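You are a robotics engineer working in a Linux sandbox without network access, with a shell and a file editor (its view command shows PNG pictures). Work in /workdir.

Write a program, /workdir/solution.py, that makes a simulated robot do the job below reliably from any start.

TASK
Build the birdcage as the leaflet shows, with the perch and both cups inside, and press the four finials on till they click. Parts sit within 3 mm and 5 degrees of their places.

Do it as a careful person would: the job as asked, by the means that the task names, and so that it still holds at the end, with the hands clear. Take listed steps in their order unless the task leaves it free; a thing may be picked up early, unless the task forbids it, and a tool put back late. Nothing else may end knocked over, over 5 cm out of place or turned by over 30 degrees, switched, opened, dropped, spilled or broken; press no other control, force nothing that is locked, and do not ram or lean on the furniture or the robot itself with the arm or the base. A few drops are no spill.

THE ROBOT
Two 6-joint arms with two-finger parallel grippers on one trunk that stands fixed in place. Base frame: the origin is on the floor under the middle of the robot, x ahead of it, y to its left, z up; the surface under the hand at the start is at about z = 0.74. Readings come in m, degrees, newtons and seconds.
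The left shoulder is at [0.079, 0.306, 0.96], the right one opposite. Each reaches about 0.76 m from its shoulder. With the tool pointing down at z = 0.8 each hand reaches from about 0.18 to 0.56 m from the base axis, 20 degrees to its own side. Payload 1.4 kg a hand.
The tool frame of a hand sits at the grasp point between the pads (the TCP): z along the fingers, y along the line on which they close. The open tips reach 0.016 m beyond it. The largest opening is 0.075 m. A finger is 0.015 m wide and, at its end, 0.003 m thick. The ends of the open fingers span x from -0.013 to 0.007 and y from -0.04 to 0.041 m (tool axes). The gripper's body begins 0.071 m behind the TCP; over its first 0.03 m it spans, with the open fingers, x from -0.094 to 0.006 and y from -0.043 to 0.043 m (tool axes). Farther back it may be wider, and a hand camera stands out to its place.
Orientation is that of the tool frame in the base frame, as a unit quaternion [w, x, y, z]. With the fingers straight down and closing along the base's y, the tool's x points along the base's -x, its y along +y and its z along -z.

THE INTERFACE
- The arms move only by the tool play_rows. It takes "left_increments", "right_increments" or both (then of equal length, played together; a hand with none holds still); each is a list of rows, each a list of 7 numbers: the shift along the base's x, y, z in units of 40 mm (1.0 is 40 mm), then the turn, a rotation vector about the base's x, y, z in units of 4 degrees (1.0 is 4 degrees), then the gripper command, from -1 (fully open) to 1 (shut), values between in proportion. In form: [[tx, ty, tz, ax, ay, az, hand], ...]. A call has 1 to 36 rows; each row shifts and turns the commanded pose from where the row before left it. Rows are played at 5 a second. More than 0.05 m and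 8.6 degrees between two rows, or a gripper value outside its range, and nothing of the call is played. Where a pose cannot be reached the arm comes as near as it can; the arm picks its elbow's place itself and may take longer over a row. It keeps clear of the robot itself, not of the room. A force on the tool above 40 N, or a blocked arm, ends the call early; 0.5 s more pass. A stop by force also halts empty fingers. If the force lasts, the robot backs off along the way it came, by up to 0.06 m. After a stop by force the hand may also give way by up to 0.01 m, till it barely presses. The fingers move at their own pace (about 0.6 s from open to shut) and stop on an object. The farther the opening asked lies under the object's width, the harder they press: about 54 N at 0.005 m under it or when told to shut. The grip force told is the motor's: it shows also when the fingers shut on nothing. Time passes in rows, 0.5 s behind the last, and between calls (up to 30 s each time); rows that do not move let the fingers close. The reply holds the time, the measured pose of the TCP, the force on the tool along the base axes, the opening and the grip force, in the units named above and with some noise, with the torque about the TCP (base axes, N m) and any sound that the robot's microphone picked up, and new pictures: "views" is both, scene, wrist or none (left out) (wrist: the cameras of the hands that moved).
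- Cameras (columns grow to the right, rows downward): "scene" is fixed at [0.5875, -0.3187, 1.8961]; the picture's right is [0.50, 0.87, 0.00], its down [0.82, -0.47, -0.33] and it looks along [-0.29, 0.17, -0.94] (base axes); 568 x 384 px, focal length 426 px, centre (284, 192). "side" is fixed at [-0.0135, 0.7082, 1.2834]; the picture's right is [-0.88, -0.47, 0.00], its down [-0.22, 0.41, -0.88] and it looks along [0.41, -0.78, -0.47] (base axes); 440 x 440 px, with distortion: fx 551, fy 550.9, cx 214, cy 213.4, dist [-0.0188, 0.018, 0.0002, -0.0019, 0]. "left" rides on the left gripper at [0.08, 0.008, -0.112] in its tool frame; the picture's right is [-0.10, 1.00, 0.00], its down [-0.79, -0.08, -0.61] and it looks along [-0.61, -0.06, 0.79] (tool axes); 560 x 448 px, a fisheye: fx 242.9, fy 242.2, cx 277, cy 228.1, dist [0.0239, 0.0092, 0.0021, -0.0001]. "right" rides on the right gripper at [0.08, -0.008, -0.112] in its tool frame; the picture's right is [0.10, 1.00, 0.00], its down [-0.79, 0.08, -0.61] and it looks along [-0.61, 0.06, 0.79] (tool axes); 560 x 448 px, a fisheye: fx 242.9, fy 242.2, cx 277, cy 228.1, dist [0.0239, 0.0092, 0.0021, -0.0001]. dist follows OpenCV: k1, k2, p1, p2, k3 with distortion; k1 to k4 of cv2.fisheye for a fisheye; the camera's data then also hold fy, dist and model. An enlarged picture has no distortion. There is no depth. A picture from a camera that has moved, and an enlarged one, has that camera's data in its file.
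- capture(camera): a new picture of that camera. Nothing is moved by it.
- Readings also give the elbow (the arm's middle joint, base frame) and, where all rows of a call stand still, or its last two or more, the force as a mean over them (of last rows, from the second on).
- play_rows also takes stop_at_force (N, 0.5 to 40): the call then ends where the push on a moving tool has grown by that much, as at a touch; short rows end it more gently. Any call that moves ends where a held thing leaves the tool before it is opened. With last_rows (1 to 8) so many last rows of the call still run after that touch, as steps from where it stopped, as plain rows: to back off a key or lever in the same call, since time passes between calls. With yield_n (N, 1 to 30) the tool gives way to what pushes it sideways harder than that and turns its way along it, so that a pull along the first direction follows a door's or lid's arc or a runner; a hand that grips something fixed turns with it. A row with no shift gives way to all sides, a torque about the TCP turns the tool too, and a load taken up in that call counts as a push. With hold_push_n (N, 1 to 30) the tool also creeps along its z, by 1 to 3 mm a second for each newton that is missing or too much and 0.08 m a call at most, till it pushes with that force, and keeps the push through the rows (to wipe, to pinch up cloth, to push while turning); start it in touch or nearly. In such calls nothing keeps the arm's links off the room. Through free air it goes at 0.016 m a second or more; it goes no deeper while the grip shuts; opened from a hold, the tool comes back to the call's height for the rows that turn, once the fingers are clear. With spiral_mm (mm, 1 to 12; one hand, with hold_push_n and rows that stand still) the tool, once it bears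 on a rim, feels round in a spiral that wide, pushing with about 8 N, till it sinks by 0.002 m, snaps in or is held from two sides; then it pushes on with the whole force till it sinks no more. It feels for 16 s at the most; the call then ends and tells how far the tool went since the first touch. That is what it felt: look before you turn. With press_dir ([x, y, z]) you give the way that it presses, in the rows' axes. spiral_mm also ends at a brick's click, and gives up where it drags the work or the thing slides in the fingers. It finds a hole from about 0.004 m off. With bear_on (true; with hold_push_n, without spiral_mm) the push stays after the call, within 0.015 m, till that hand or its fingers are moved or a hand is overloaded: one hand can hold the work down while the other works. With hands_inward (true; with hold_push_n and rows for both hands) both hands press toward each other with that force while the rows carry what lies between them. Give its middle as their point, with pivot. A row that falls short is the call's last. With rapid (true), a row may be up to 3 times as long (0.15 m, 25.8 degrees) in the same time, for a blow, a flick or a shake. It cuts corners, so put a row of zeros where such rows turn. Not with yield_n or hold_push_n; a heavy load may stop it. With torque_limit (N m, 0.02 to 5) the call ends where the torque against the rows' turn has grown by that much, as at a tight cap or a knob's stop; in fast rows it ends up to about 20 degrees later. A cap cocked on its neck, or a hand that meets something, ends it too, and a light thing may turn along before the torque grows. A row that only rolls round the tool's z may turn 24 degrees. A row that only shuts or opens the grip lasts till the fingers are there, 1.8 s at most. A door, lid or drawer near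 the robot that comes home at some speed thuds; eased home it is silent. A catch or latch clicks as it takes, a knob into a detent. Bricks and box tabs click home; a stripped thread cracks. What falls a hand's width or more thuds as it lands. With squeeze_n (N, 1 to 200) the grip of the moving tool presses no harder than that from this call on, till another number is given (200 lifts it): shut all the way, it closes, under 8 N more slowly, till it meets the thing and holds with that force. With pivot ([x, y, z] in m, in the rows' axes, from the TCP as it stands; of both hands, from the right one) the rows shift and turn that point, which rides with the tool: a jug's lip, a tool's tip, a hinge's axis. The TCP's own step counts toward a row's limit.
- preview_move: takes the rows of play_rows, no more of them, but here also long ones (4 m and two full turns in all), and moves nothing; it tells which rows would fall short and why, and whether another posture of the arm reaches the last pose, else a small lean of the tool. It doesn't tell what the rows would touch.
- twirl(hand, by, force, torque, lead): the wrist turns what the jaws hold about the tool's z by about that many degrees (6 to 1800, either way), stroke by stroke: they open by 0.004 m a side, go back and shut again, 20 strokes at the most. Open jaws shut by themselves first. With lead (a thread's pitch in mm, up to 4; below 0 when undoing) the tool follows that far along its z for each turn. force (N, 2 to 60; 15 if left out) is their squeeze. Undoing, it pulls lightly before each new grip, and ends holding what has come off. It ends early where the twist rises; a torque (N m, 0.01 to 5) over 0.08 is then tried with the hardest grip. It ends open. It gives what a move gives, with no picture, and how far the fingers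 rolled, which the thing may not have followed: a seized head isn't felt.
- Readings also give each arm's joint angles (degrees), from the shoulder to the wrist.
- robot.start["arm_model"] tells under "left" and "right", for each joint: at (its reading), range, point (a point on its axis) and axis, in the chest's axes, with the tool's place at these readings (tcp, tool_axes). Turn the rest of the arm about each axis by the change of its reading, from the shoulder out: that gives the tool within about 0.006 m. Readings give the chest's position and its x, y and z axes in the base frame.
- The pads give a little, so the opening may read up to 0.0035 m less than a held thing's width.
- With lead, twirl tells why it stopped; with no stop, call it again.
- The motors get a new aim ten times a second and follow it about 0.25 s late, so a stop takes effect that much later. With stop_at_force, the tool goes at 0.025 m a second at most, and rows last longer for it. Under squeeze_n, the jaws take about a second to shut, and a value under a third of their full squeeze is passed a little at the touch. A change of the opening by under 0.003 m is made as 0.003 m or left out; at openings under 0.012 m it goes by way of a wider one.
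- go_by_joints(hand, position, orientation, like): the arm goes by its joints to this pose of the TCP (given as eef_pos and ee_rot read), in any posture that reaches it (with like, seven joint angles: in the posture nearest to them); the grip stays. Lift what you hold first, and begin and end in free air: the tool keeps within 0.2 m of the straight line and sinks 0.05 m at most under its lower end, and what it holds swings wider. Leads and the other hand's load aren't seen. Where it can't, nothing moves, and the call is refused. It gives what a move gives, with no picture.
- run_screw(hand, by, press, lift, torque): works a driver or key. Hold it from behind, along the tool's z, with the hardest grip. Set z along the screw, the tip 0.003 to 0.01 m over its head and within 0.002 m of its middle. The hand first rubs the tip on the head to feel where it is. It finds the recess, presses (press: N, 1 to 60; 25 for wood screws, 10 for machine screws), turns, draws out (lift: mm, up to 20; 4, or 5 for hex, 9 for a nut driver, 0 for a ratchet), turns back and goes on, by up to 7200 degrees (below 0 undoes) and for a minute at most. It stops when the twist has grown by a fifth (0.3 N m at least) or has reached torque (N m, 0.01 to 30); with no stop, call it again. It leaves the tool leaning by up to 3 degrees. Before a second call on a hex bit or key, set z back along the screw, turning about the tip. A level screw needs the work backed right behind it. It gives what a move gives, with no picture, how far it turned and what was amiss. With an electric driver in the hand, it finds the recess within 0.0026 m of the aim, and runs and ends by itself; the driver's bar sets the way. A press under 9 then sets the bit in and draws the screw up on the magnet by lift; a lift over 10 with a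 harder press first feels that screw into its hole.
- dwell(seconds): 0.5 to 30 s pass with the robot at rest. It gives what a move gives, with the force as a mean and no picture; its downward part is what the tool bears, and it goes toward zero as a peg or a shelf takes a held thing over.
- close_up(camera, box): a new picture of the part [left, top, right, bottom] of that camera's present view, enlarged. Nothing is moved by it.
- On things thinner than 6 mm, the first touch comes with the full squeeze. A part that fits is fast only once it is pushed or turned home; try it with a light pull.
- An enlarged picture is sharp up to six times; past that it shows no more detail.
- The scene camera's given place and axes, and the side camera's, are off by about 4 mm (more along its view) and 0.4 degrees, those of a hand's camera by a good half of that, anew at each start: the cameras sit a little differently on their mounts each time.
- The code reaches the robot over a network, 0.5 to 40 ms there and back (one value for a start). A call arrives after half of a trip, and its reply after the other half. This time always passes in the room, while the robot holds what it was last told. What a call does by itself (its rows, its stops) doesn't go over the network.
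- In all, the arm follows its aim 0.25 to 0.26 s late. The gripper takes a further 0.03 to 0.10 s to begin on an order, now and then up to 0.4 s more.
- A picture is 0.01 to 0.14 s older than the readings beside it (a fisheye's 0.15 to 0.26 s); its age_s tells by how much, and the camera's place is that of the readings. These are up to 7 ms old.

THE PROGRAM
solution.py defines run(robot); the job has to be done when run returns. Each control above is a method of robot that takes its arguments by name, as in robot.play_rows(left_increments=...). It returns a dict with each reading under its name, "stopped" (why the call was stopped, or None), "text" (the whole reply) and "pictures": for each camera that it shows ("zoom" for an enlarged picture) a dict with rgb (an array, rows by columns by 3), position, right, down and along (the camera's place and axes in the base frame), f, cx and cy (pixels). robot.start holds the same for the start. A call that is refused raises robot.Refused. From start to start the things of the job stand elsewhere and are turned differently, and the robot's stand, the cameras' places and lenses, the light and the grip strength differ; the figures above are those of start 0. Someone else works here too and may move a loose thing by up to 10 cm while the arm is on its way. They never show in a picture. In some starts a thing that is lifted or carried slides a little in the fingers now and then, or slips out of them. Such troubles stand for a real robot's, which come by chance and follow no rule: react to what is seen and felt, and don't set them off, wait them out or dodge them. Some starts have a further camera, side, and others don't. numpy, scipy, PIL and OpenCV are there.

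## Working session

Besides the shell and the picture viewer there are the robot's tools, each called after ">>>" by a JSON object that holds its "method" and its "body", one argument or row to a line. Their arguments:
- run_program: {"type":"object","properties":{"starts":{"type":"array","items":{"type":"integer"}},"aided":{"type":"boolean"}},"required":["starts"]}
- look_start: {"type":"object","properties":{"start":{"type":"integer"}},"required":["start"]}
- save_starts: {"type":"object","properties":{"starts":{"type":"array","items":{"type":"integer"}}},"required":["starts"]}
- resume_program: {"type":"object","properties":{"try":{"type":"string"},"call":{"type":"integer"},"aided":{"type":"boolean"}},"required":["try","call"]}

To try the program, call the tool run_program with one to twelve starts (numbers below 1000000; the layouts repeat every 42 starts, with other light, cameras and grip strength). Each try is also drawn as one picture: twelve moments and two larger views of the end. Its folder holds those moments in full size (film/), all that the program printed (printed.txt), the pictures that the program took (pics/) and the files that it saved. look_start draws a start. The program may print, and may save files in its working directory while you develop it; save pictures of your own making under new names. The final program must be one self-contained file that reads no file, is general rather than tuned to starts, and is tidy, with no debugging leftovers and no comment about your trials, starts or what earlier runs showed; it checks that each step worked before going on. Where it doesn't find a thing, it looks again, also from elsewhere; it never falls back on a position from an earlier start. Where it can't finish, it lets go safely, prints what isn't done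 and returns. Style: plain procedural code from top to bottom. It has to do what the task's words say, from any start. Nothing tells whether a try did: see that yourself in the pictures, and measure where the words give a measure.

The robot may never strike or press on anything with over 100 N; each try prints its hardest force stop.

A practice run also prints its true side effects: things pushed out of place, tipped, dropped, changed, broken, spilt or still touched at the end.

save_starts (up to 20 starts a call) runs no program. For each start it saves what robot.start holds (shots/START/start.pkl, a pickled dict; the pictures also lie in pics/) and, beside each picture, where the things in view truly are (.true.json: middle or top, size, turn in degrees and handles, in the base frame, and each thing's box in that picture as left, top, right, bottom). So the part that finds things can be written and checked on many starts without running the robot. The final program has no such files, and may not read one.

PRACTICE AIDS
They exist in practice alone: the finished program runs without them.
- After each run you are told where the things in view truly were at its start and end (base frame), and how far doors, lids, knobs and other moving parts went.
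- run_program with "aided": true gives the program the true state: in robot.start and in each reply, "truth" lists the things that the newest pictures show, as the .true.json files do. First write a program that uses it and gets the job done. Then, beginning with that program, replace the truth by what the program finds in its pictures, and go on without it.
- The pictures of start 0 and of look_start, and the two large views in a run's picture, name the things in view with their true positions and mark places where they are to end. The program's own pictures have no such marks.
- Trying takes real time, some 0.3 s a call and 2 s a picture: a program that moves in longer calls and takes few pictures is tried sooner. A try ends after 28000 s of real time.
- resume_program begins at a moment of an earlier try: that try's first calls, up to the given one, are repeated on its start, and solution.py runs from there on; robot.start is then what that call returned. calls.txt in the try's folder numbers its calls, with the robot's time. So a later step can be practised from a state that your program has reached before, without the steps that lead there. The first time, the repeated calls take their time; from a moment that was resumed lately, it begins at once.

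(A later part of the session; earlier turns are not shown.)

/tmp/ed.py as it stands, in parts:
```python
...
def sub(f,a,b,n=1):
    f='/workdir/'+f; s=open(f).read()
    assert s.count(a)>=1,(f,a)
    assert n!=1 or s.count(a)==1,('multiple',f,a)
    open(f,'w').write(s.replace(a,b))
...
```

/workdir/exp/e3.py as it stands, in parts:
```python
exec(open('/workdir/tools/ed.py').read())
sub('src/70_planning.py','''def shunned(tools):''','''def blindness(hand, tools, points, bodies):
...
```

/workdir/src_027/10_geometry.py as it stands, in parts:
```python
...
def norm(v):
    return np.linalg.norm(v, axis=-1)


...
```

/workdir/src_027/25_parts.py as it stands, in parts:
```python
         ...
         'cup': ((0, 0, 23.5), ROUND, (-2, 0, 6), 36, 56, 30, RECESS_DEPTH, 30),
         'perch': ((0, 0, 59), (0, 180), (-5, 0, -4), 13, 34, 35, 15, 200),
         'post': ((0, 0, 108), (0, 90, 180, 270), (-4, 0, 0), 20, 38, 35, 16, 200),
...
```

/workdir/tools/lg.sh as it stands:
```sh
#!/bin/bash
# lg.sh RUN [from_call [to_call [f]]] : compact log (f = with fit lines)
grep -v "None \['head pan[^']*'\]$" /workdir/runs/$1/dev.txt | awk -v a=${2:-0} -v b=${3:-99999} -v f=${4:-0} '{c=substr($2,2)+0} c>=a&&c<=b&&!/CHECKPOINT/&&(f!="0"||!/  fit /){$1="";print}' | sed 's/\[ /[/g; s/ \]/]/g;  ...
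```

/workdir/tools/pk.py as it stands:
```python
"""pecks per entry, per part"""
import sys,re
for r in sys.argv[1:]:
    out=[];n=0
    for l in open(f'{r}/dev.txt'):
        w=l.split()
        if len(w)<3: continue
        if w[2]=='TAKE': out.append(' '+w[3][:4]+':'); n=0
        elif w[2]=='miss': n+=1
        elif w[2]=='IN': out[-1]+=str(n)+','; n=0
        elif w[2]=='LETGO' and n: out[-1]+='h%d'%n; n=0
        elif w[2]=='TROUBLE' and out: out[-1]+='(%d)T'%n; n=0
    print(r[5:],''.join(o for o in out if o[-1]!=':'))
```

```bash
cd /workdir && python3 tools/pk.py runs/027* ; for s in 121 122 123 124; do echo == $s; grep -c "CLICK True" runs/027_start$s/dev.txt; grep "TROUBLE\|!!\|SLID\|Given" runs/027_start$s/dev.txt | grep -v "heard\|head pan" | cut -c1-160; grep "LETGO.*cup" runs/027_start$s/dev.txt | cut -c1-140; done
```

```text
027_start121  fini:(0)T seed:1, wate:2, perc:1, post:1, post:3, post:2, post:1, long:2,2, shor:2,2, shor:2,2, door:2,2, roof:2,2,4,2,h1 fini:1, fini:2, fini:1, fini:2,
027_start122  fini:(0)T fini:(0)T seed:2, wate:2, perc:1, post:1, post:1, post:2, post:1, long:2,2, shor:2,2, shor:2,2, door:2,2, roof:2,1,2,2,h1 fini:1, fini:1, fini:1, fini:1,
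027_start123  wate:(0)T seed:1, wate:1, perc:2, post:1, post:2, post:1, post:2, long:2,2, shor:4,2, shor:2,2, door:2,2, roof:2,1,2,2,h1 fini:2, fini:1, fini:2, fini:2,
027_start124  seed:3, wate:1, perc:2, post:1, post:1, post:2, post:2, long:2,2, shor:2,2, shor:2,2, door:2,2, roof:2,2,2,2,h1 fini:2, fini:2, fini:1, fini:1,
== 121
4
 145.0 #80 TROUBLE the finial 3 is not where it was
 635.9 #480 SLID long panel [-2.6 -1.3  0.9] [-0.5  0.8 -0.4]
 837.8 #636 SLID door panel [0.3 0.1 3.4] [ 0.1 -0.4  0.2]
 909.3 #692 SLID roof [ 1.5 -2.9 -0.3] [-0.3 -0.  -0.2]
 338.4 #247 LETGO seed cup [0.8 0.8 0.1] [-0.1  0.3  0.2] [-2.  -1.4 10.6]
 376.8 #282 LETGO water cup [ 0.4 -0.9  0.3] [-0.2 -0.2 -0.4] [-2.9 -1.9 13. ]
== 122
4
  98.8 #42 TROUBLE the finial 1 is not where it was
 112.5 #59 TROUBLE the finial 1 is not where it was
 680.2 #525 SLID short panel 1 [-0.3 -3.7 -0.2] [-2.1  0.   0.1]
 752.7 #576 SLID short panel 2 [-0.7 -0.8  2.9] [0.2 0.2 0.2]
 896.8 #678 SLID roof [ 0.3 -6.  -1.2] [-0.3  0.1 -0.6]
 318.7 #241 LETGO seed cup [ 0.1  0.3 -0.1] [-0.2 -0.1  0.2] [ 0.2  0.4 12.1]
 355.9 #277 LETGO water cup [0.8 0.8 0. ] [-0.1  0.   0.1] [ 1.2  1.7 12.2]
== 123
4
 285.1 #192 TROUBLE the water cup is not where it was
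 685.7 #507 SLID long panel [-1.  -1.9  2.6] [-1.1 -0.  -0.5]
 759.0 #557 SLID short panel 1 [-0.6 -3.1  3.1] [-1.2  0.1 -0.1]
 791.1 #587 SLID short panel 1 [ 0.4  6.1 -1.3] [ 4.2 -0.1  0.4]
 848.5 #622 SLID short panel 2 [ 1.5 -1.   2.9] [ 0.  -1.1 -0.6]
 994.0 #722 SLID roof [-2.5 -3.2  0.5] [-0.6  0.8  1.4]
 997.5 #726 SLID roof [ 1.8 -2.6 -0.8] [ 0.5  0.4 -0.1]
1029.6 #754 SLID roof [-1.3 -2.7  0.5] [-1.3  0.5  0.5]
 268.7 #180 LETGO seed cup [-0.3  0.5 -0.1] [ 0.1 -0.  -0.1] [-3.1  1.1  6.2]
 313.4 #216 LETGO water cup [-0.3 -0.4 -2. ] [-0.1 -0.2 -0.3] [-0.4  0.   8.3]
 381.4 #276 LETGO seed cup [-1.  -0.3  3.2] [ 0.3  0.  -0. ] [-0.4 -0.3 12.3]
 424.9 #310 LETGO water cup [-0.4  1.1  0. ] [0.4 0.1 0.1] [-1.3 -1.9  8.4]
== 124
4
 657.2 #494 SLID short panel 1 [  6.9   0.5 -18. ] [ 0.2 -4.5 -0.2]
 868.9 #649 SLID roof [ 1.7 -3.3 -2.8] [-0.   0.3  0.1]
 909.1 #685 SLID roof [ 2.5 -1.8  1.5] [-0.9 -0.1 -0.4]
 289.2 #206 LETGO seed cup [0.9 0.3 2.4] [-0.4 -0.3 -0.2] [-1.4 -1.4 10.5]
 335.3 #244 LETGO water cup [-0.8 -0.3  0.2] [-0.1  0.2  0. ] [-1.  -0.9 11.2]
```

View /workdir/runs/027_start121/film.png

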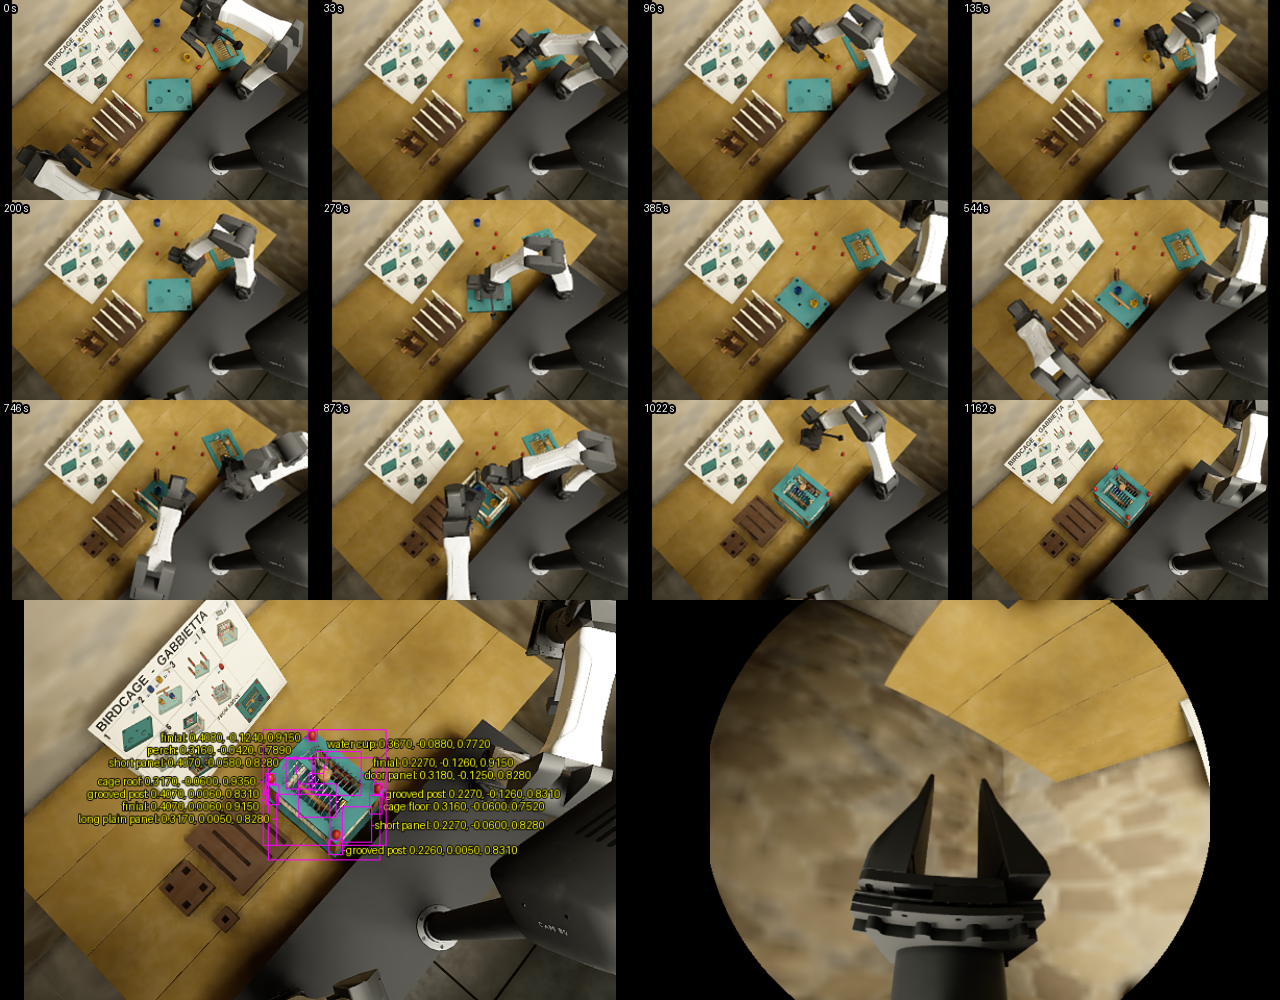

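```bash
cd /workdir; ls runs/027_start121 | grep -v "^f0\|^f1\|^ck" | head -20; python3 - <<'E'
import glob,re,numpy as np
for r in sorted(glob.glob('/workdir/runs/0[12]*_start*')):
    if int(r.split('/')[-1][:3])<14: continue
    try: L=open(r+'/dev.txt').read().split('\n')
    except: continue
    ev=[];takes=0;k=0
    for l in L:
        if ' TAKE ' in l: takes+=1
        if 'slipped out' in l and 'TROUBLE' in l: ev.append('OUT %s@%d'%(l.split('the ')[1].split(' slipped')[0],takes))
        if ' SLID ' in l:
            v=np.array([float(x) for x in re.findall(r'-?\d+\.\d*',l.split('[')[1])])
            if np.linalg.norm(v)>9: ev.append('slid %s %.0f@%d'%(l.split('SLID ')[1].split(' [')[0],np.linalg.norm(v),takes))
        if ' TOUCH ' in l:
            v=np.array([float(x) for x in re.findall(r'-?\d+\.\d*',l.split('[')[1])])
            if v[2]>5: ev.append('touch+%.0f@%d'%(v[2],takes))
    if takes>5: print(r[-12:],takes,'; '.join(ev))
E
```

```text
calls.txt
dev.txt
film
film.png
fits.pkl
moves.pkl
pics
printed.txt
solution.py
state.pkl
s/014_start0 20 
/014_start20 7 OUT seed cup@7
s/014_start7 29 
s/016_start7 11 
/017_start11 26 OUT floor@6; slid long panel 17@16; slid short panel 1 19@17; slid short panel 1 13@18; OUT roof@21
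/017_start20 23 slid finial 3 9@6; slid roof 13@22; slid roof 10@23
s/017_start3 17 
s/017_start4 24 slid roof 16@20
/018_start20 14 
s/018_start3 13 
s/018_start6 12 
s/018_start8 14 
s/018_start9 15 
s/019_start2 21 slid door panel 17@16
/019_start20 23 OUT floor@6
s/019_start3 25 
/019_start36 20 slid finial 1 9@1; slid floor 11@6; OUT finial 1@20
s/020_start0 7 OUT post 1@1; OUT door panel@2; OUT post 4@3; OUT long panel@4; OUT perch@5
/020_start12 7 OUT post 1@1; OUT door panel@2; OUT post 4@3; OUT long panel@4; OUT perch@5; OUT post 2@6; OUT short panel 2@7
/020_start26 7 OUT post 1@1; OUT door panel@2; OUT post 4@3; OUT long panel@4; OUT perch@5; OUT post 2@6
s/020_start7 7 OUT post 1@1; OUT door panel@2; OUT post 4@3; OUT long panel@4; OUT perch@5; OUT post 2@6; OUT short panel 2@7
/021_start36 6 
022_start102 26 
/022_start97 26 slid finial 4 9@6; slid finial 1 17@7; slid short panel 1 11@19
/022_start98 20 slid post 2 21@11
/022_start99 26 slid finial 3 9@4; slid post 4 18@15; slid long panel 9@16; slid long panel 11@16; slid long panel 12@16; slid long panel 12@26
023_start103 17 slid short panel 2 19@16; slid short panel 2 13@16
023_start105 32 
/023_start98 23 
/023_start99 34 slid finial 2 9@3; slid long panel 11@23; slid finial 2 9@32
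024_start103 24 
024_start106 22 slid door panel 14@17
024_start107 33 
/024_start99 30 
025_start112 24 
025_start113 24 
025_start114 22 
026_start116 24 OUT floor@6
026_start117 22 
026_start118 23 
026_start119 24 
027_start121 24 
027_start122 24 
027_start123 26 
027_start124 22 touch+8@12; slid short panel 1 19@15
```

```bash
cd /workdir && python3 - <<'E'
exec(open('/workdir/tools/ed.py').read())
sub('src/25_parts.py',"'perch': ((0, 0, 59), (0, 180), (-5, 0, -4)","'perch': ((0, 0, 59), (0, 180), (-6, 0, -9)")
E
tools/build.sh dev "" ; cat tools/mockall.sh; sed -n 1,200p tools/mock.py | head -120
```

```text
2236 solution.py
#!/bin/bash
cd /workdir; export OMP_NUM_THREADS=1 OPENBLAS_NUM_THREADS=1
cp solution.py /tmp/sol_mock.py; cp tools/mock.py /tmp/mock_copy.py
echo ${@:-$(seq 0 41)} | tr ' ' '\n' | xargs -P2 -I{} sh -c 'python3 /tmp/mock_copy.py {} 2>&1 | tr "\n" " " | cut -c1-330; echo' | grep --line-buffered .
"""Kinematic stand-in for the robot: runs solution.py's logic with perfect vision. usage: mock.py [-v] starts..."""
import sys,os,pickle,time,json
sys.path.insert(0,'/workdir/tools')
from truth import truth
verbose='-v' in sys.argv
os.makedirs('/tmp/mock%d'%os.getpid(),exist_ok=True); os.chdir('/tmp/mock%d'%os.getpid())
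exec(compile(open('/tmp/sol_mock.py' if os.environ.get('OMP_NUM_THREADS') else '/workdir/solution.py').read(),'solution.py','exec'))
WID={'floor':.063,'roof':.026,'perch':.013,'post':.02,'finial':.018,'seed cup':.036,'water cup':.036}
class Mock:
    class Refused(Exception): pass
    def __init__(s,n):
        s.start=pickle.load(open(f'/workdir/shots/{n}/start.pkl','rb')); s.T={h:reading(s.start,h) for h in SIDE}; s.o={h:.075 for h in SIDE}; s.clock=0; s.pics=0; s.held={h:None for h in SIDE}
        s.m={h:inv(s.T[h])@camera(s.start['pictures'][h])['T'] for h in SIDE}
    def rep(s):
        r={'stopped':None,'text':'','clock':s.clock,'pictures':{}}
        for h,T in s.T.items(): r.update({h+'_eef_pos':T[:3,3],h+'_ee_rot':np.roll(Rotation.from_matrix(T[:3,:3]).as_quat(),1),h+'_opening':s.o[h],h+'_force':[0,0,0],h+'_torque':[0,0,0],h+'_gripper_force':0})
        return r
    def play_rows(s,**k):
        for h in SIDE:
            R=k.get(h+'_increments')
            if R is None: continue
            assert 0<len(R)<=36; s.clock+=.2*len(R)+.5
            for r in np.array(R):
                assert norm(r[:3])*.04<=.05 and norm(r[3:6])*4<=8.6 and abs(r[6])<=1,r
                s.T[h]=shift(r[:3]*.04)@about(s.T[h][:3,3],r[3:6]*4*DEG)@s.T[h]
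                assert leeway(joints(h,s.T[h]))>-1e-3,('limit',h,joints(h,s.T[h])/DEG)
                o=(1-r[6])/2*.075
                if s.held[h] and o>s.held[h]: s.held[h]=None
                if o<.001 and not s.held[h]:
                    c=[(gap(np.r_[apply(s.T[h],[0,0,.006]),0][None,None],bodies_of([n]))[0],n) for n in THINGS if n not in('rack','leaflet')]
                    d,n=min(c)
                    if d<.004: s.held[h]=WID.get(kind_of(n),.008)
                s.o[h]=s.held[h] or o
        r=s.rep()
        if any(ARMS[h]['load'] and 'finial' in ARMS[h]['load'][0] for h in SIDE) and s.T[h][2,3]>.89: r['text']='snap'
        return r
    def pic(s,c):
        s.pics+=1; p=dict(s.start['pictures'][c])
        if c in SIDE: T=s.T[c]@s.m[c]; p.update(position=T[:3,3],right=T[:3,0],down=T[:3,1],along=T[:3,2])
        return p
    def capture(s,camera): return {'pictures':{camera:s.pic(camera)}}
    def close_up(s,camera,box): return {'pictures':{'zoom':s.pic(camera)}}
    def dwell(s,seconds): s.clock+=seconds; return s.rep()
def fit(cams,bodies,twists,others=(),wide=True):
    return {'move':np.eye(4),'share':.9,'count':100,'twist':np.zeros(6),'unsure':twists*.2}
def lay(n):
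    t=truth(n); W={}; g=lambda nm:[place(*x['centre'][:2],TABLE,x['yaw']*DEG) for x in t if x['name']==nm]
    W['floor']=g('cage floor')[0]; W['roof']=g('cage roof')[0]; W['rack']=g('door panel')[0]; W['leaflet']=W['rack']@place(.19,-.14,0)
    for c in('seed cup','water cup'):
        if g(c): W[c]=g(c)[0]
    F=[T@lying('finial') for T in g('finial')]
    for nm,T in zip(FINIALS,F): W[nm]=T
    r=np.random.default_rng(n)
    for nm in FINIALS+['seed cup','water cup']:
        while nm not in W:
            T=place(r.uniform(.22,.6),r.uniform(-.4,.1),TABLE,r.uniform(0,7))
            if gap(np.r_[T[:3,3]+.01*Z,0][None,None],[(shape_of(k),v) for k,v in W.items()])[0]>.04: W[nm]=T@lying('finial') if 'fin' in nm else T
    return W
def spot(robot,source,cam,names):
    for nm in names:
        if nm not in THINGS and nm in WORLD: enter(nm,WORLD[nm])
def examine(robot,source,cam,guess,variants,favour=0): return .9,0,guess
def see_rest(robot,hand,name,T):
    g=place(*apply(T,grip_of(name)['point'])[:2],TABLE,yaw_of(T))
    return g if T[2,2]>.7 else T
LAST=[0]
_log('pull_floor',lambda r,p:WORLD.__setitem__('floor',shift(p['way']*.85)@THINGS['floor']))
_log('let_go',lambda r,h,T:LAST.__setitem__(0,T))
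def checkpoint(label=''): pass
_pd=press_down
def press_down(robot,hand,depth,force):   # fake contact
    fr=sys._getframe(1); L=fr.f_locals
    if fr.f_code.co_name=='touch_rim': depth=height_over(hand,L['pose'],L['point'])
    if fr.f_code.co_name=='set_down': depth=load_pose(hand)[2,3]-L['goal'][2,3]
    if fr.f_code.co_name=='slide_home': depth=height_over(hand,L['seat'])
    _pd(robot,hand,depth,force)
LOW=[]
_log('take',lambda r,p:LOW.append('%s:%.1f'%(p['name'],p['score'])) if p['score']<(2.6 if 'fin' not in p['name'] else 1) else 0)
NT=[0]
_log('take',lambda r,p:NT.__setitem__(0,NT[0]+1))
_log('work_place',None,lambda T:LOW.append(_short(T)))
_say=say
def say(*a):
    if verbose: print(*a)
for n in [int(a) for a in sys.argv[1:] if a[0]!='-']:
    WORLD=lay(n); m=Mock(n); DEV['calls']=0; print('start',n,end=': '); LOW.clear(); run(m); print('takes',NT[0],*LOW); sys.stdout.flush()
```

```bash
cd /workdir && rm -rf src_028 && cp -r src src_028
```

```text
(no output)
```

>>> {"method": "run_program", "body": {
  "starts": [125,151,130,140]
}}

```text
start 125: the program ran to its end; ended at 1185 s after 864 calls; force stops 0; side effects: none; picture: runs/028_start125/film.png
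truly, at the start (base frame, m): cage floor middle [0.373, -0.141, 0.752], turned -93.0 degrees; grooved post middle [0.387, 0.271, 0.829], turned -90.0 degrees; grooved post middle [0.443, 0.271, 0.829], turned -90.0 degrees; grooved post middle [0.387, 0.219, 0.829], turned -90.0 degrees; grooved post middle [0.443, 0.219, 0.829], turned -90.0 degrees; perch middle [0.3, 0.235, 0.787], turned -90.0 degrees; seed cup middle [0.463, -0.338, 0.756], turned 103.0 degrees; water cup middle [0.225, -0.156, 0.756], turned 139.0 degrees; short panel middle [0.405, 0.159, 0.81], turned 0.0 degrees; short panel middle [0.405, 0.113, 0.81], turned 0.0 degrees; long plain panel middle [0.405, 0.067, 0.81], turned 0.0 degrees; door panel middle [0.405, 0.021, 0.81], turned 0.0 degrees; cage roof middle [0.35, -0.519, 0.78], turned -152.0 degrees; finial middle [0.537, -0.193, 0.749], turned 36.0 degrees; finial middle [0.368, -0.367, 0.749], turned 79.0 degrees; finial middle [0.522, -0.034, 0.749], turned -105.0 degrees
truly, at the end (base frame, m): cage floor middle [0.305, -0.102, 0.752], turned 1.0 degrees; grooved post middle [0.395, -0.036, 0.831], turned -179.0 degrees; grooved post middle [0.395, -0.166, 0.831], turned 91.0 degrees; grooved post middle [0.214, -0.037, 0.831], turned -90.0 degrees; grooved post middle [0.215, -0.167, 0.831], turned 1.0 degrees; perch middle [0.304, -0.084, 0.789], turned 1.0 degrees; seed cup middle [0.255, -0.13, 0.772], turned 146.0 degrees; water cup middle [0.356, -0.13, 0.772], turned -56.0 degrees; short panel middle [0.215, -0.102, 0.828], turned -90.0 degrees; short panel middle [0.395, -0.101, 0.828], turned 90.0 degrees; long plain panel middle [0.305, -0.037, 0.828], turned 0.0 degrees; door panel middle [0.306, -0.167, 0.828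], turned 0.0 degrees; cage roof middle [0.305, -0.101, 0.935], turned 1.0 degrees; finial middle [0.215, -0.168, 0.915], turned -152.0 degrees; finial middle [0.395, -0.036, 0.915], turned -76.0 degrees; finial middle [0.214, -0.037, 0.915], turned -177.0 degrees
clock 1185.4 calls 864 cpu 276

start 151: the program ran to its end; ended at 1130 s after 876 calls; force stops 0; side effects: none; picture: runs/028_start151/film.png
truly, at the start (base frame, m): cage floor middle [0.556, -0.059, 0.752], turned -3.0 degrees; grooved post middle [0.487, 0.421, 0.829], turned -90.0 degrees; grooved post middle [0.543, 0.421, 0.829], turned -90.0 degrees; grooved post middle [0.487, 0.369, 0.829], turned -90.0 degrees; grooved post middle [0.543, 0.369, 0.829], turned -90.0 degrees; perch middle [0.4, 0.385, 0.787], turned -90.0 degrees; seed cup middle [0.385, -0.037, 0.756], turned -77.0 degrees; water cup middle [0.573, -0.264, 0.756], turned 115.0 degrees; short panel middle [0.505, 0.309, 0.81], turned 0.0 degrees; short panel middle [0.505, 0.263, 0.81], turned 0.0 degrees; long plain panel middle [0.505, 0.217, 0.81], turned 0.0 degrees; door panel middle [0.505, 0.171, 0.81], turned 0.0 degrees; cage roof middle [0.456, -0.394, 0.78], turned 175.0 degrees; finial middle [0.51, 0.093, 0.749], turned 158.0 degrees; finial middle [0.472, -0.2, 0.749], turned 123.0 degrees; finial middle [0.476, -0.279, 0.749], turned -3.0 degrees
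truly, at the end (base frame, m): cage floor middle [0.317, 0.031, 0.752], turned 0.0 degrees; grooved post middle [0.408, -0.034, 0.831], turned 90.0 degrees; grooved post middle [0.407, 0.097, 0.831], turned -180.0 degrees; grooved post middle [0.227, -0.034, 0.831], turned 0.0 degrees; grooved post middle [0.227, 0.096, 0.831], turned -90.0 degrees; perch middle [0.317, 0.049, 0.789], turned -180.0 degrees; seed cup middle [0.267, 0.003, 0.772], turned -77.0 degrees; water cup middle [0.368, 0.003, 0.772], turned 130.0 degrees; short panel middle [0.408, 0.03, 0.828], turned -90.0 degrees; short panel middle [0.227, 0.031, 0.828], turned -90.0 degrees; long plain panel middle [0.318, 0.096, 0.828], turned 0.0 degrees; door panel middle [0.318, -0.034, 0.828], turned 0.0 degrees; cage roof middle [0.317, 0.031, 0.935], turned -180.0 degrees; finial middle [0.227, 0.096, 0.915], turned 149.0 degrees; finial middle [0.408, -0.034, 0.915], turned 93.0 degrees; finial middle [0.227, -0.034, 0.915], turned 105.0 degrees
clock 1130.2 calls 876 cpu 246

start 130: the program ran to its end; ended at 1159 s after 875 calls; force stops 0; side effects: none; picture: runs/028_start130/film.png
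truly, at the start (base frame, m): cage floor middle [0.423, -0.155, 0.752], turned 10.0 degrees; grooved post middle [0.437, 0.271, 0.829], turned -90.0 degrees; grooved post middle [0.493, 0.271, 0.829], turned -90.0 degrees; grooved post middle [0.437, 0.219, 0.829], turned -90.0 degrees; grooved post middle [0.493, 0.219, 0.829], turned -90.0 degrees; perch middle [0.35, 0.235, 0.787], turned -90.0 degrees; seed cup middle [0.218, -0.148, 0.756], turned 140.0 degrees; water cup middle [0.582, -0.21, 0.756], turned -164.0 degrees; short panel middle [0.455, 0.159, 0.81], turned 0.0 degrees; short panel middle [0.455, 0.113, 0.81], turned 0.0 degrees; long plain panel middle [0.455, 0.067, 0.81], turned 0.0 degrees; door panel middle [0.455, 0.021, 0.81], turned 0.0 degrees; cage roof middle [0.515, -0.573, 0.78], turned 24.0 degrees; finial middle [0.434, -0.303, 0.749], turned 12.0 degrees; finial middle [0.318, -0.401, 0.749], turned 169.0 degrees; finial middle [0.297, -0.314, 0.749], turned 77.0 degrees
truly, at the end (base frame, m): cage floor middle [0.313, -0.096, 0.752], turned -180.0 degrees; grooved post middle [0.404, -0.161, 0.831], turned 90.0 degrees; grooved post middle [0.403, -0.03, 0.831], turned -180.0 degrees; grooved post middle [0.223, -0.161, 0.831], turned 0.0 degrees; grooved post middle [0.223, -0.031, 0.831], turned -90.0 degrees; perch middle [0.313, -0.114, 0.789], turned 0.0 degrees; seed cup middle [0.363, -0.068, 0.772], turned 50.0 degrees; water cup middle [0.263, -0.068, 0.772], turned -59.0 degrees; short panel middle [0.223, -0.096, 0.828], turned -90.0 degrees; short panel middle [0.404, -0.096, 0.828], turned 90.0 degrees; long plain panel middle [0.314, -0.161, 0.828], turned 0.0 degrees; door panel middle [0.313, -0.031,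 0.828], turned 0.0 degrees; cage roof middle [0.313, -0.096, 0.935], turned -180.0 degrees; finial middle [0.223, -0.161, 0.915], turned -45.0 degrees; finial middle [0.223, -0.031, 0.915], turned 105.0 degrees; finial middle [0.403, -0.03, 0.915], turned -68.0 degrees
clock 1158.6 calls 875 cpu 281

start 140: the program ran to its end; ended at 1079 s after 769 calls; force stops 0; side effects: none; picture: runs/028_start140/film.png
truly, at the start (base frame, m): cage floor middle [0.438, -0.126, 0.752], turned -88.0 degrees; grooved post middle [0.437, 0.271, 0.829], turned -90.0 degrees; grooved post middle [0.493, 0.271, 0.829], turned -90.0 degrees; grooved post middle [0.437, 0.219, 0.829], turned -90.0 degrees; grooved post middle [0.493, 0.219, 0.829], turned -90.0 degrees; perch middle [0.35, 0.235, 0.787], turned -90.0 degrees; seed cup middle [0.561, -0.066, 0.756], turned 155.0 degrees; water cup middle [0.511, -0.358, 0.756], turned -50.0 degrees; short panel middle [0.455, 0.159, 0.81], turned 0.0 degrees; short panel middle [0.455, 0.113, 0.81], turned 0.0 degrees; long plain panel middle [0.455, 0.067, 0.81], turned 0.0 degrees; door panel middle [0.455, 0.021, 0.81], turned 0.0 degrees; cage roof middle [0.418, -0.582, 0.78], turned -51.0 degrees; finial middle [0.457, -0.298, 0.749], turned -84.0 degrees; finial middle [0.301, -0.142, 0.749], turned -83.0 degrees; finial middle [0.339, -0.275, 0.749], turned 25.0 degrees
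truly, at the end (base frame, m): cage floor middle [0.333, -0.117, 0.752], turned 174.0 degrees; grooved post middle [0.415, -0.191, 0.831], turned 84.0 degrees; grooved post middle [0.25, -0.042, 0.831], turned -96.0 degrees; grooved post middle [0.431, 0.214, 0.812], turned 97.0 degrees; grooved post middle [0.429, -0.062, 0.831], turned 173.0 degrees; perch middle [0.33, -0.134, 0.789], turned -6.0 degrees; seed cup middle [0.385, -0.094, 0.772], turned 178.0 degrees; water cup middle [0.286, -0.083, 0.772], turned 108.0 degrees; short panel middle [0.455, 0.151, 0.81], turned 0.0 degrees; short panel middle [0.456, 0.105, 0.81], turned 0.0 degrees; long plain panel middle [0.455, 0.059, 0.81], turned 0.0 degrees; door panel middle [0.455, 0.013, 0.81], turned 0.0 degrees; cage roof middle [0.418, -0.582, 0.78], turned -51.0 degrees; finial middle [0.403, -0.363, 0.752], turned -123.0 degrees; finial middle [0.276, 0.118, 0.752], turned -120.0 degrees; finial middle [0.321, -0.327, 0.752], turned -111.0 degrees
Given up: nowhere to be seen: rack, door panel, long panel, short panel 1, short panel 2, post 1. Not fitted: post 1, long panel, short panel 1, short panel 2, door panel, roof, finial 1, finial 2, finial 3, finial 4
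clock 1079.2 calls 769 cpu 295
```

```bash
cd /workdir; python3 tools/pk.py runs/028*; W=190 tools/lg.sh 028_start140 | grep -v "REST\|held" | head -150
```

```text
028_start125  seed:1, wate:1, perc:2, post:1, post:2, post:1, post:1, long:2,2, shor:2,2, shor:2,2, door:2,2, roof:2,1,2,2,h1 fini:1, fini:1, fini:2, fini:2,
028_start130  seed:1, wate:1, perc:1, post:2, post:2, post:2, post:1, long:2,2, shor:2,2, shor:2,2, door:2,2, roof:2,2,1,2,h1 fini:1, fini:1, fini:1, fini:2,
028_start140  fini:(0)T seed:2, wate:1, perc:2, post:9, post:1, post:1, post:(0)T(0)T(0)T post:(0)T(0)T post:(0)T(0)T(0)T
028_start151  seed:1, wate:1, perc:2, post:2, post:2, post:2, post:2, long:2,2, shor:2,2, shor:2,2, door:4,2, roof:2,2,2,2,h1 fini:1, fini:1, fini:1, fini:1,
#13 floor [.4379 -.1262 .74] -88.4
#13 roof [.4184 -.5817 .74] 129.6
#13 leaflet [.6264 -.0738 .74] 3.6
#13 rack [.4546 .0203 .74] .0
#13 water cup [.5108 -.358 .74] .2
#13 finial 1 [.4562 -.2853 .749] -84.8
#13 finial 2 [.2998 -.1305 .749] -82.8
#13 finial 3 [.3281 -.2804 .749] 25.2
#13 finial 4 [.6628 -.3695 .749] 68.8
#13 seed cup [.5607 -.0663 .74] .2
#28 WORK [320 -100 740]/180
#28 TAKE finial 1 right 1.99 [-8 48 91 52 34 -106]>[-33 42 120 21 34 88] to [400 -360 743]/60
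#45 LETGO finial 1 [.6 .5 -.3] [.7 -.5 .2] [-4.2 -1.2 6.3]
#50 TAKE finial 2 right 2.58 [18 24 139 9 40 -75]>[-39 33 139 29 23 49] to [240 -320 743]/90
#58 TROUBLE the finial 2 is not where it was
#67 TAKE finial 2 right 2.46 [8 33 137 10 29 92]>[63 40 124 -34 -2 3] to [280 120 742]/60
#83 LETGO finial 2 [2.1 2.7 3.9] [.9 -.5 -0] [-.8 -3.9 6.7]
#100 TAKE finial 3 right 2.26 [10 48 98 54 -5 -13]>[-28 25 144 10 50 -86] to [320 -320 743]/60
#118 LETGO finial 3 [.5 -.2 .6] [.1 -0 0] [-.1 .4 4.4]
#123 TAKE finial 4 right -1.30 [-13 77 37 45 38 -79]>[-11 34 122 29 -43 76] to [320 -431 749]/-90
#140 LETGO finial 4 [0 -.7 1.8] [.3 .1 0] [-3.5 .1 4.7]
#145 TAKE finial 4 right 2.38 [-45 42 109 43 14 46]>[-48 26 142 -0 49 -72] to [320 -440 743]/30
#161 LETGO finial 4 [.2 3.1 1.7] [1 -.6 -.3] [-7.3 -2 12.6]
#175 TAKE floor left 3.62 [-55 64 58 40 28 -50]>[-49 41 104 10 -24 37] to [320 -100 740]/180
#189 LETGO floor [.3 2.7 -.5] [.8 -.2 .2] [-1.2 5.7 7.7]
#193 TAKE seed cup right 3.88 [26 61 63 31 -4 10]>[36 28 120 6 5 -8] to [372 -70 756]/31
#217 TOUCH [-3.4 2.9 -.7] [-.2 -.1 -.1] F [-2.8 -1.7 13.6]
#220 miss [-5.28 3.9 -0] [-5.3 3.9 -0] [-0 .7 -.1] F [-2.8 -1.7 13.6]
#224 miss [-2.03 .71 -0] [-2 .7 -.3] [-.7 1.2 .1] F [-1.6 -1.4 8.4]
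#227 IN [.7 .5 -7.2] [-.1 -.2 .1] F [-.6 .1 1.6]
#228 LETGO seed cup [.2 .9 -.2] [.1 -.4 .3] [-2 -2.6 13.1]
#232 SITS seed cup
#232 TAKE water cup right 4.00 [-9 52 77 47 -10 66]>[48 24 122 27 8 -42] to [273 -73 756]/165
#255 TOUCH [5.4 -2.1 .4] [-0 .2 -.2] F [-1.6 -1.4 9.5]
#258 miss [4.98 -1.41 -0] [5 -1.4 -.1] [-.3 .3 .1] F [-1.6 -1.4 9.5]
#261 IN [.6 1.1 -6.4] [0 .2 -.1] F [-.8 -1.2 .4]
#263 LETGO water cup [-.1 1 .1] [-.1 .4 -.1] [-1.9 -.2 9.3]
#267 SITS water cup
#267 TAKE perch left 3.93 [-9 19 123 38 -21 82]>[-58 54 63 55 16 -56] to [325 -119 764]/-180
#288 TOUCH [.5 5.8 .9] [.2 -.4 -0] F [2.6 -3.2 9]
#291 miss [2.13 6.78 0] [2.1 6.8 0] [.3 -.7 -0] F [2.6 -3.2 9]
#296 miss [2.09 2.43 -0] [2.1 2.4 -.1] [.3 -.4 .1] F [-1.9 1.6 9.9]
#299 IN [1.1 -1.4 -7] [.1 -.6 .1] F [.4 -.2 .6]
#304 LETGO perch [1.1 -.3 0] [.2 -.8 -0] [1.6 -1.5 12]
#308 SITS perch
#308 TAKE post 2 left .58 [-15 36 87 72 38 -107]>[-47 60 45 46 -27 36] to [415 -166 764]/91
#331 TOUCH [-8.3 -2.5 .9] [-.8 .4 -.1] F [1.8 -.5 8]
#334 miss [-4.55 -.77 -0] [-4.5 -.8 -.1] [-.1 .1 .6] F [1.8 -.5 8]
#339 miss [-.67 1.49 -0] [-.7 1.5 -.1] [.2 -.1 .2] F [.7 -.8 8.1]
#345 miss [-.46 1.55 -0] [-.5 1.6 -.4] [.2 .3 -.1] F [2.3 -1 8.1]
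#350 miss [-.6 3.81 -0] [-.6 3.8 -.5] [-0 .5 .3] F [-3.4 4.2 7.8]
#356 miss [1.48 1.89 -0] [1.5 1.9 -.5] [.4 .3 -0] F [.1 -.1 7.4]
#362 miss [.2 4.57 -0] [.2 4.6 -.7] [.3 .3 .4] F [-.9 2.3 8]
#366 miss [2.93 1.43 -0] [2.9 1.4 -.5] [-.2 -.1 .3] F [2.4 -.4 8.4]
#373 miss [-.18 4.3 -0] [-.2 4.3 -.9] [.3 -0 .2] F [1 0 7.9]
#379 miss [-1.21 2.58 -0] [-1.2 2.6 -.8] [-.1 -.1 -0] F [-3.4 2.2 6.5]
#383 IN [-.6 -2 -7.1] [-.3 .2 -.3] F [.1 -.5 .1]
#388 LETGO post 2 [-1.6 -4.3 -.8] [-.8 .3 -.3] [0 2.3 9.6]
#392 SITS post 2
#392 TAKE post 3 left 2.90 [-11 30 94 34 4 -8]>[-39 45 67 53 -20 49] to [414 -35 764]/-179
#411 TOUCH [-6.5 .2 1.4] [-.5 -.1 .2] F [1.9 -.9 11]
#414 miss [-7.94 7.54 -0] [-7.9 7.5 -.2] [1.7 -.2 .4] F [1.9 -.9 11]
#417 IN [.6 .1 -6.1] [-.4 -.5 .4] F [-1.5 -.4 .9]
#421 LETGO post 3 [.4 -.3 .3] [-.6 -.5 .3] [2.5 -1.3 10.1]
#425 SITS post 3
#425 TAKE post 4 left 3.71 [-4 42 73 58 0 -2]>[-60 28 93 56 8 -58] to [234 -37 764]/-89
#444 TOUCH [.4 -4.9 .5] [.1 -0 0] F [.7 -3.3 8.3]
#447 miss [.25 -4.83 0] [.2 -4.8 .1] [.3 -.4 -.2] F [.7 -3.3 8.3]
#450 IN [1 -.3 -6.2] [.4 -.3 .2] F [-2.3 2.9 0]
#455 LETGO post 4 [.8 -.6 0] [.3 -.2 .2] [1.2 -2.2 10.5]
#459 SITS post 4
#459 TAKE post 1 left 2.45 [-0 31 95 57 -15 -89]>[-77 52 57 70 13 104] to [236 -168 764]/1
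#481 TOUCH [0 6.6 -14.7] [0 .1 0] F [-.4 .4 .6]
#482 TROUBLE the post 1 does not touch where it should
#497 TOUCH [2.3 7.5 -15] [-0 -.1 -.1] F [.1 .2 .5]
#498 TROUBLE the post 1 does not touch where it should
#513 TOUCH [2.8 6.5 -14.9] [-.1 -.1 -.3] F [.4 -.2 1.8]
#514 TROUBLE the post 1 does not touch where it should
#518 SLID post 1 [-.1 36.9 7] [21.2 .3 .2]
#537 LETGO post 1 [4.3 -6.2 -5.3] [-1.5 .3 .1] [-.3 .6 4]
#540 TAKE post 1 left 2.37 [1 30 94 59 -36 92]>[-75 46 67 57 32 -65] to [233 -165 764]/-4
#548 TROUBLE the post 1 is not where it was
#618 TROUBLE nowhere to be seen: rack, door panel, long panel, short panel 1, short panel 2, post 1
#688 TAKE post 1 left 2.50 [-6 30 95 53 -35 84]>[-75 46 66 57 32 -65] to [233 -165 764]/-4
#698 TROUBLE the post 1 is not where it was
#768 TROUBLE nowhere to be seen: rack, door panel, long panel, short panel 1, short panel 2, post 1
#768 TROUBLE nowhere to be seen: rack, door panel, long panel, short panel 1, short panel 2, post 1
#769 cpu 295.293162571
```

View /workdir/runs/028_start140/film.png

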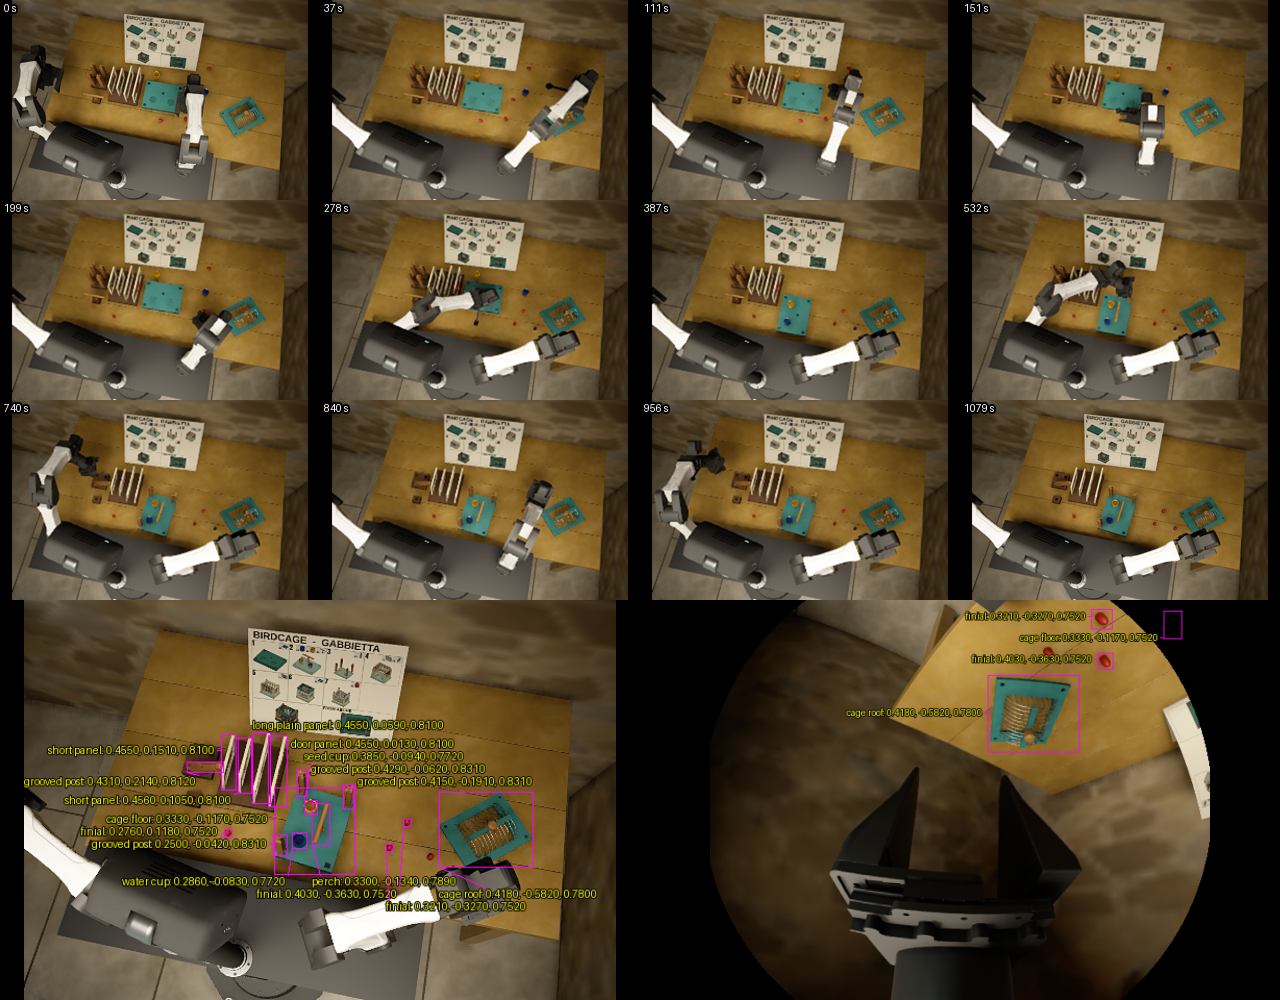

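```bash
cd /workdir && W=190 tools/lg.sh 028_start140 459 545 f | head -80
```

```text
#459 fit 344 locate<see_cage ['floor'] x1 share .57 n 1163 [-0 -2.1 1.4] [-.2 .1 -.1]
#459 fit 345 locate<see_cage ['floor'] x1 share .58 n 1160 [-.2 -2 1.7] [-.2 .1 -.1]
#459 fit 346 locate<see_cage ['floor'] x1 share .58 n 1160 [-.3 -1.9 1.9] [-.2 .1 -.1]
#459 fit 347 locate<see_cage ['floor'] x1 share .58 n 1160 [-.3 -2 1.8] [-.2 .1 -.1]
#459 fit 348 check_seat<g ['post'] x1 share .86 n 182 [-.2 0 .4] [0 0 .1]
#459 SITS post 4
#459 TAKE post 1 left 2.45 [-0 31 95 57 -15 -89]>[-77 52 57 70 13 104] to [236 -168 764]/1
#461 fit 349 locate<see ['post'] x1 share .72 n 1046 [1.2 .7 .9] [-.4 -.1 .3]
#463 fit 350 locate<see ['post'] x1 share .78 n 127 [.1 -.1 -.1] [0 0 -.3]
#466 held .0192 [.2 .8 -.8]
#469 fit 351 locate<see_cage ['floor'] x1 share .21 n 1296 [10.4 -3.7 1] [-.3 -.5 -.4]
#469 fit 352 locate<see_cage ['floor'] x1 share .36 n 1286 [12.6 -7.2 1.3] [-.3 -.4 -2.3]
#469 fit 353 locate<see_cage ['floor'] x1 share .73 n 1287 [7.1 -13.7 1.2] [-.2 -.5 -7.1]
#469 fit 354 seen<see_load ['post'] x1 share .17 n 143 [1.3 .2 .1] [.1 -.8 0]
#469 fit 355 seen<<genexpr> ['post'] x1 share .23 n 190 [12.9 1.8 .6] [.8 -5.9 .2]
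#469 fit 356 seen<<genexpr> ['post'] x1 share .22 n 190 [13 1.8 .6] [.8 -5.9 .2]
#481 TOUCH [0 6.6 -14.7] [0 .1 0] F [-.4 .4 .6]
#482 fit 357 locate<see_cage ['floor'] x1 share .75 n 1182 [3.6 -2.5 .7] [-.2 -.2 -.7]
#482 TROUBLE the post 1 does not touch where it should
#485 fit 358 locate<see_cage ['floor'] x1 share .74 n 1337 [-1.4 -2.8 -2.9] [-.1 .1 -.8]
#485 fit 359 seen<see_load ['post'] x1 share .10 n 132 [.9 -0 -0] [-.1 -.3 0]
#485 fit 360 seen<<genexpr> ['post'] x1 share .15 n 167 [7.5 .4 .4] [.1 -3.4 .1]
#485 fit 361 seen<<genexpr> ['post'] x1 share .15 n 166 [7.6 .3 .4] [0 -3.4 .1]
#497 TOUCH [2.3 7.5 -15] [-0 -.1 -.1] F [.1 .2 .5]
#498 fit 362 locate<see_cage ['floor'] x1 share .73 n 1179 [3.6 -.4 2] [-0 -.3 -.2]
#498 TROUBLE the post 1 does not touch where it should
#501 fit 363 locate<see_cage ['floor'] x1 share .74 n 1323 [.2 -1.4 -.4] [-.3 -0 0]
#501 fit 364 seen<see_load ['post'] x1 share .13 n 132 [1 -0 -.1] [-0 -.4 0]
#501 fit 365 seen<<genexpr> ['post'] x1 share .24 n 174 [9 -.3 .3] [-.2 -4.2 .1]
#501 fit 366 seen<<genexpr> ['post'] x1 share .22 n 170 [9 -.3 .3] [-.2 -4.2 .1]
#513 TOUCH [2.8 6.5 -14.9] [-.1 -.1 -.3] F [.4 -.2 1.8]
#514 fit 367 locate<see_cage ['floor'] x1 share .74 n 1194 [1.5 -2.1 .1] [-0 -.1 -.6]
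#514 TROUBLE the post 1 does not touch where it should
#518 fit 368 locate<set_down ['rack'] x1 share .34 n 930 [1.7 .1 1] [-.3 0 .3]
#518 fit 369 locate<set_down ['rack'] x1 share .34 n 929 [1.7 0 1.1] [-.3 0 .3]
#518 fit 370 locate<set_down ['rack'] x1 share .34 n 929 [1.7 0 1.2] [-.3 .1 .3]
#518 fit 371 locate<set_down ['rack'] x1 share .34 n 929 [1.7 0 1.2] [-.3 .1 .3]
#518 fit 372 seen<see_load ['post'] x1 share .24 n 123 [-.1 1.8 -.1] [1.4 .4 .1]
#518 fit 373 seen<<genexpr> ['post'] x1 share .42 n 78 [.7 38 7.4] [21.7 -.1 -.1]
#518 fit 374 seen<<genexpr> ['post'] x1 share .45 n 79 [-.1 36.9 7] [21.2 .3 .2]
#518 SLID post 1 [-.1 36.9 7] [21.2 .3 .2]
#537 LETGO post 1 [4.3 -6.2 -5.3] [-1.5 .3 .1] [-.3 .6 4]
#540 fit 375 locate<see ['post'] x1 share .45 n 91 [2.9 -5.9 .3] [0 0 13.2]
#540 fit 376 locate<see ['post'] x1 share .30 n 87 [10.7 -4.8 .7] [0 0 -.5]
#540 fit 377 locate<see ['post'] x1 share .57 n 92 [-.2 25.3 1.8] [.3 -.3 .9]
#540 fit 378 locate<see ['post'] x1 share .57 n 92 [-.4 25.2 1.2] [.1 -.2 .9]
#540 TAKE post 1 left 2.37 [1 30 94 59 -36 92]>[-75 46 67 57 32 -65] to [233 -165 764]/-4
#542 fit 379 locate<see ['post'] x1 share .44 n 1079 [-6 -.7 .7] [.4 -.4 .2]
#542 fit 380 locate<see ['post'] x1 share .45 n 1091 [-6.3 -1.2 -.1] [.2 -.5 .4]
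#542 fit 381 locate<see ['post'] x1 share .44 n 1084 [-6.2 -2.6 -2.5] [-.5 -.6 .6]
#542 fit 382 locate<see ['post'] x1 share .45 n 1088 [-6.3 -1.2 -0] [.2 -.5 .4]
#544 fit 383 locate<see ['post'] x1 share .38 n 180 [-.1 1.8 -.9] [-0 .1 1]
#544 fit 384 locate<see ['post'] x1 share .41 n 180 [-.4 3 -1.8] [-0 .2 .3]
#544 fit 385 locate<see ['post'] x1 share .37 n 176 [-5.7 3.9 -3] [-0 .4 -25.2]
#544 fit 386 locate<see ['post'] x1 share .43 n 147 [-2.2 5 -3.8] [-.1 .4 -10.9]
```

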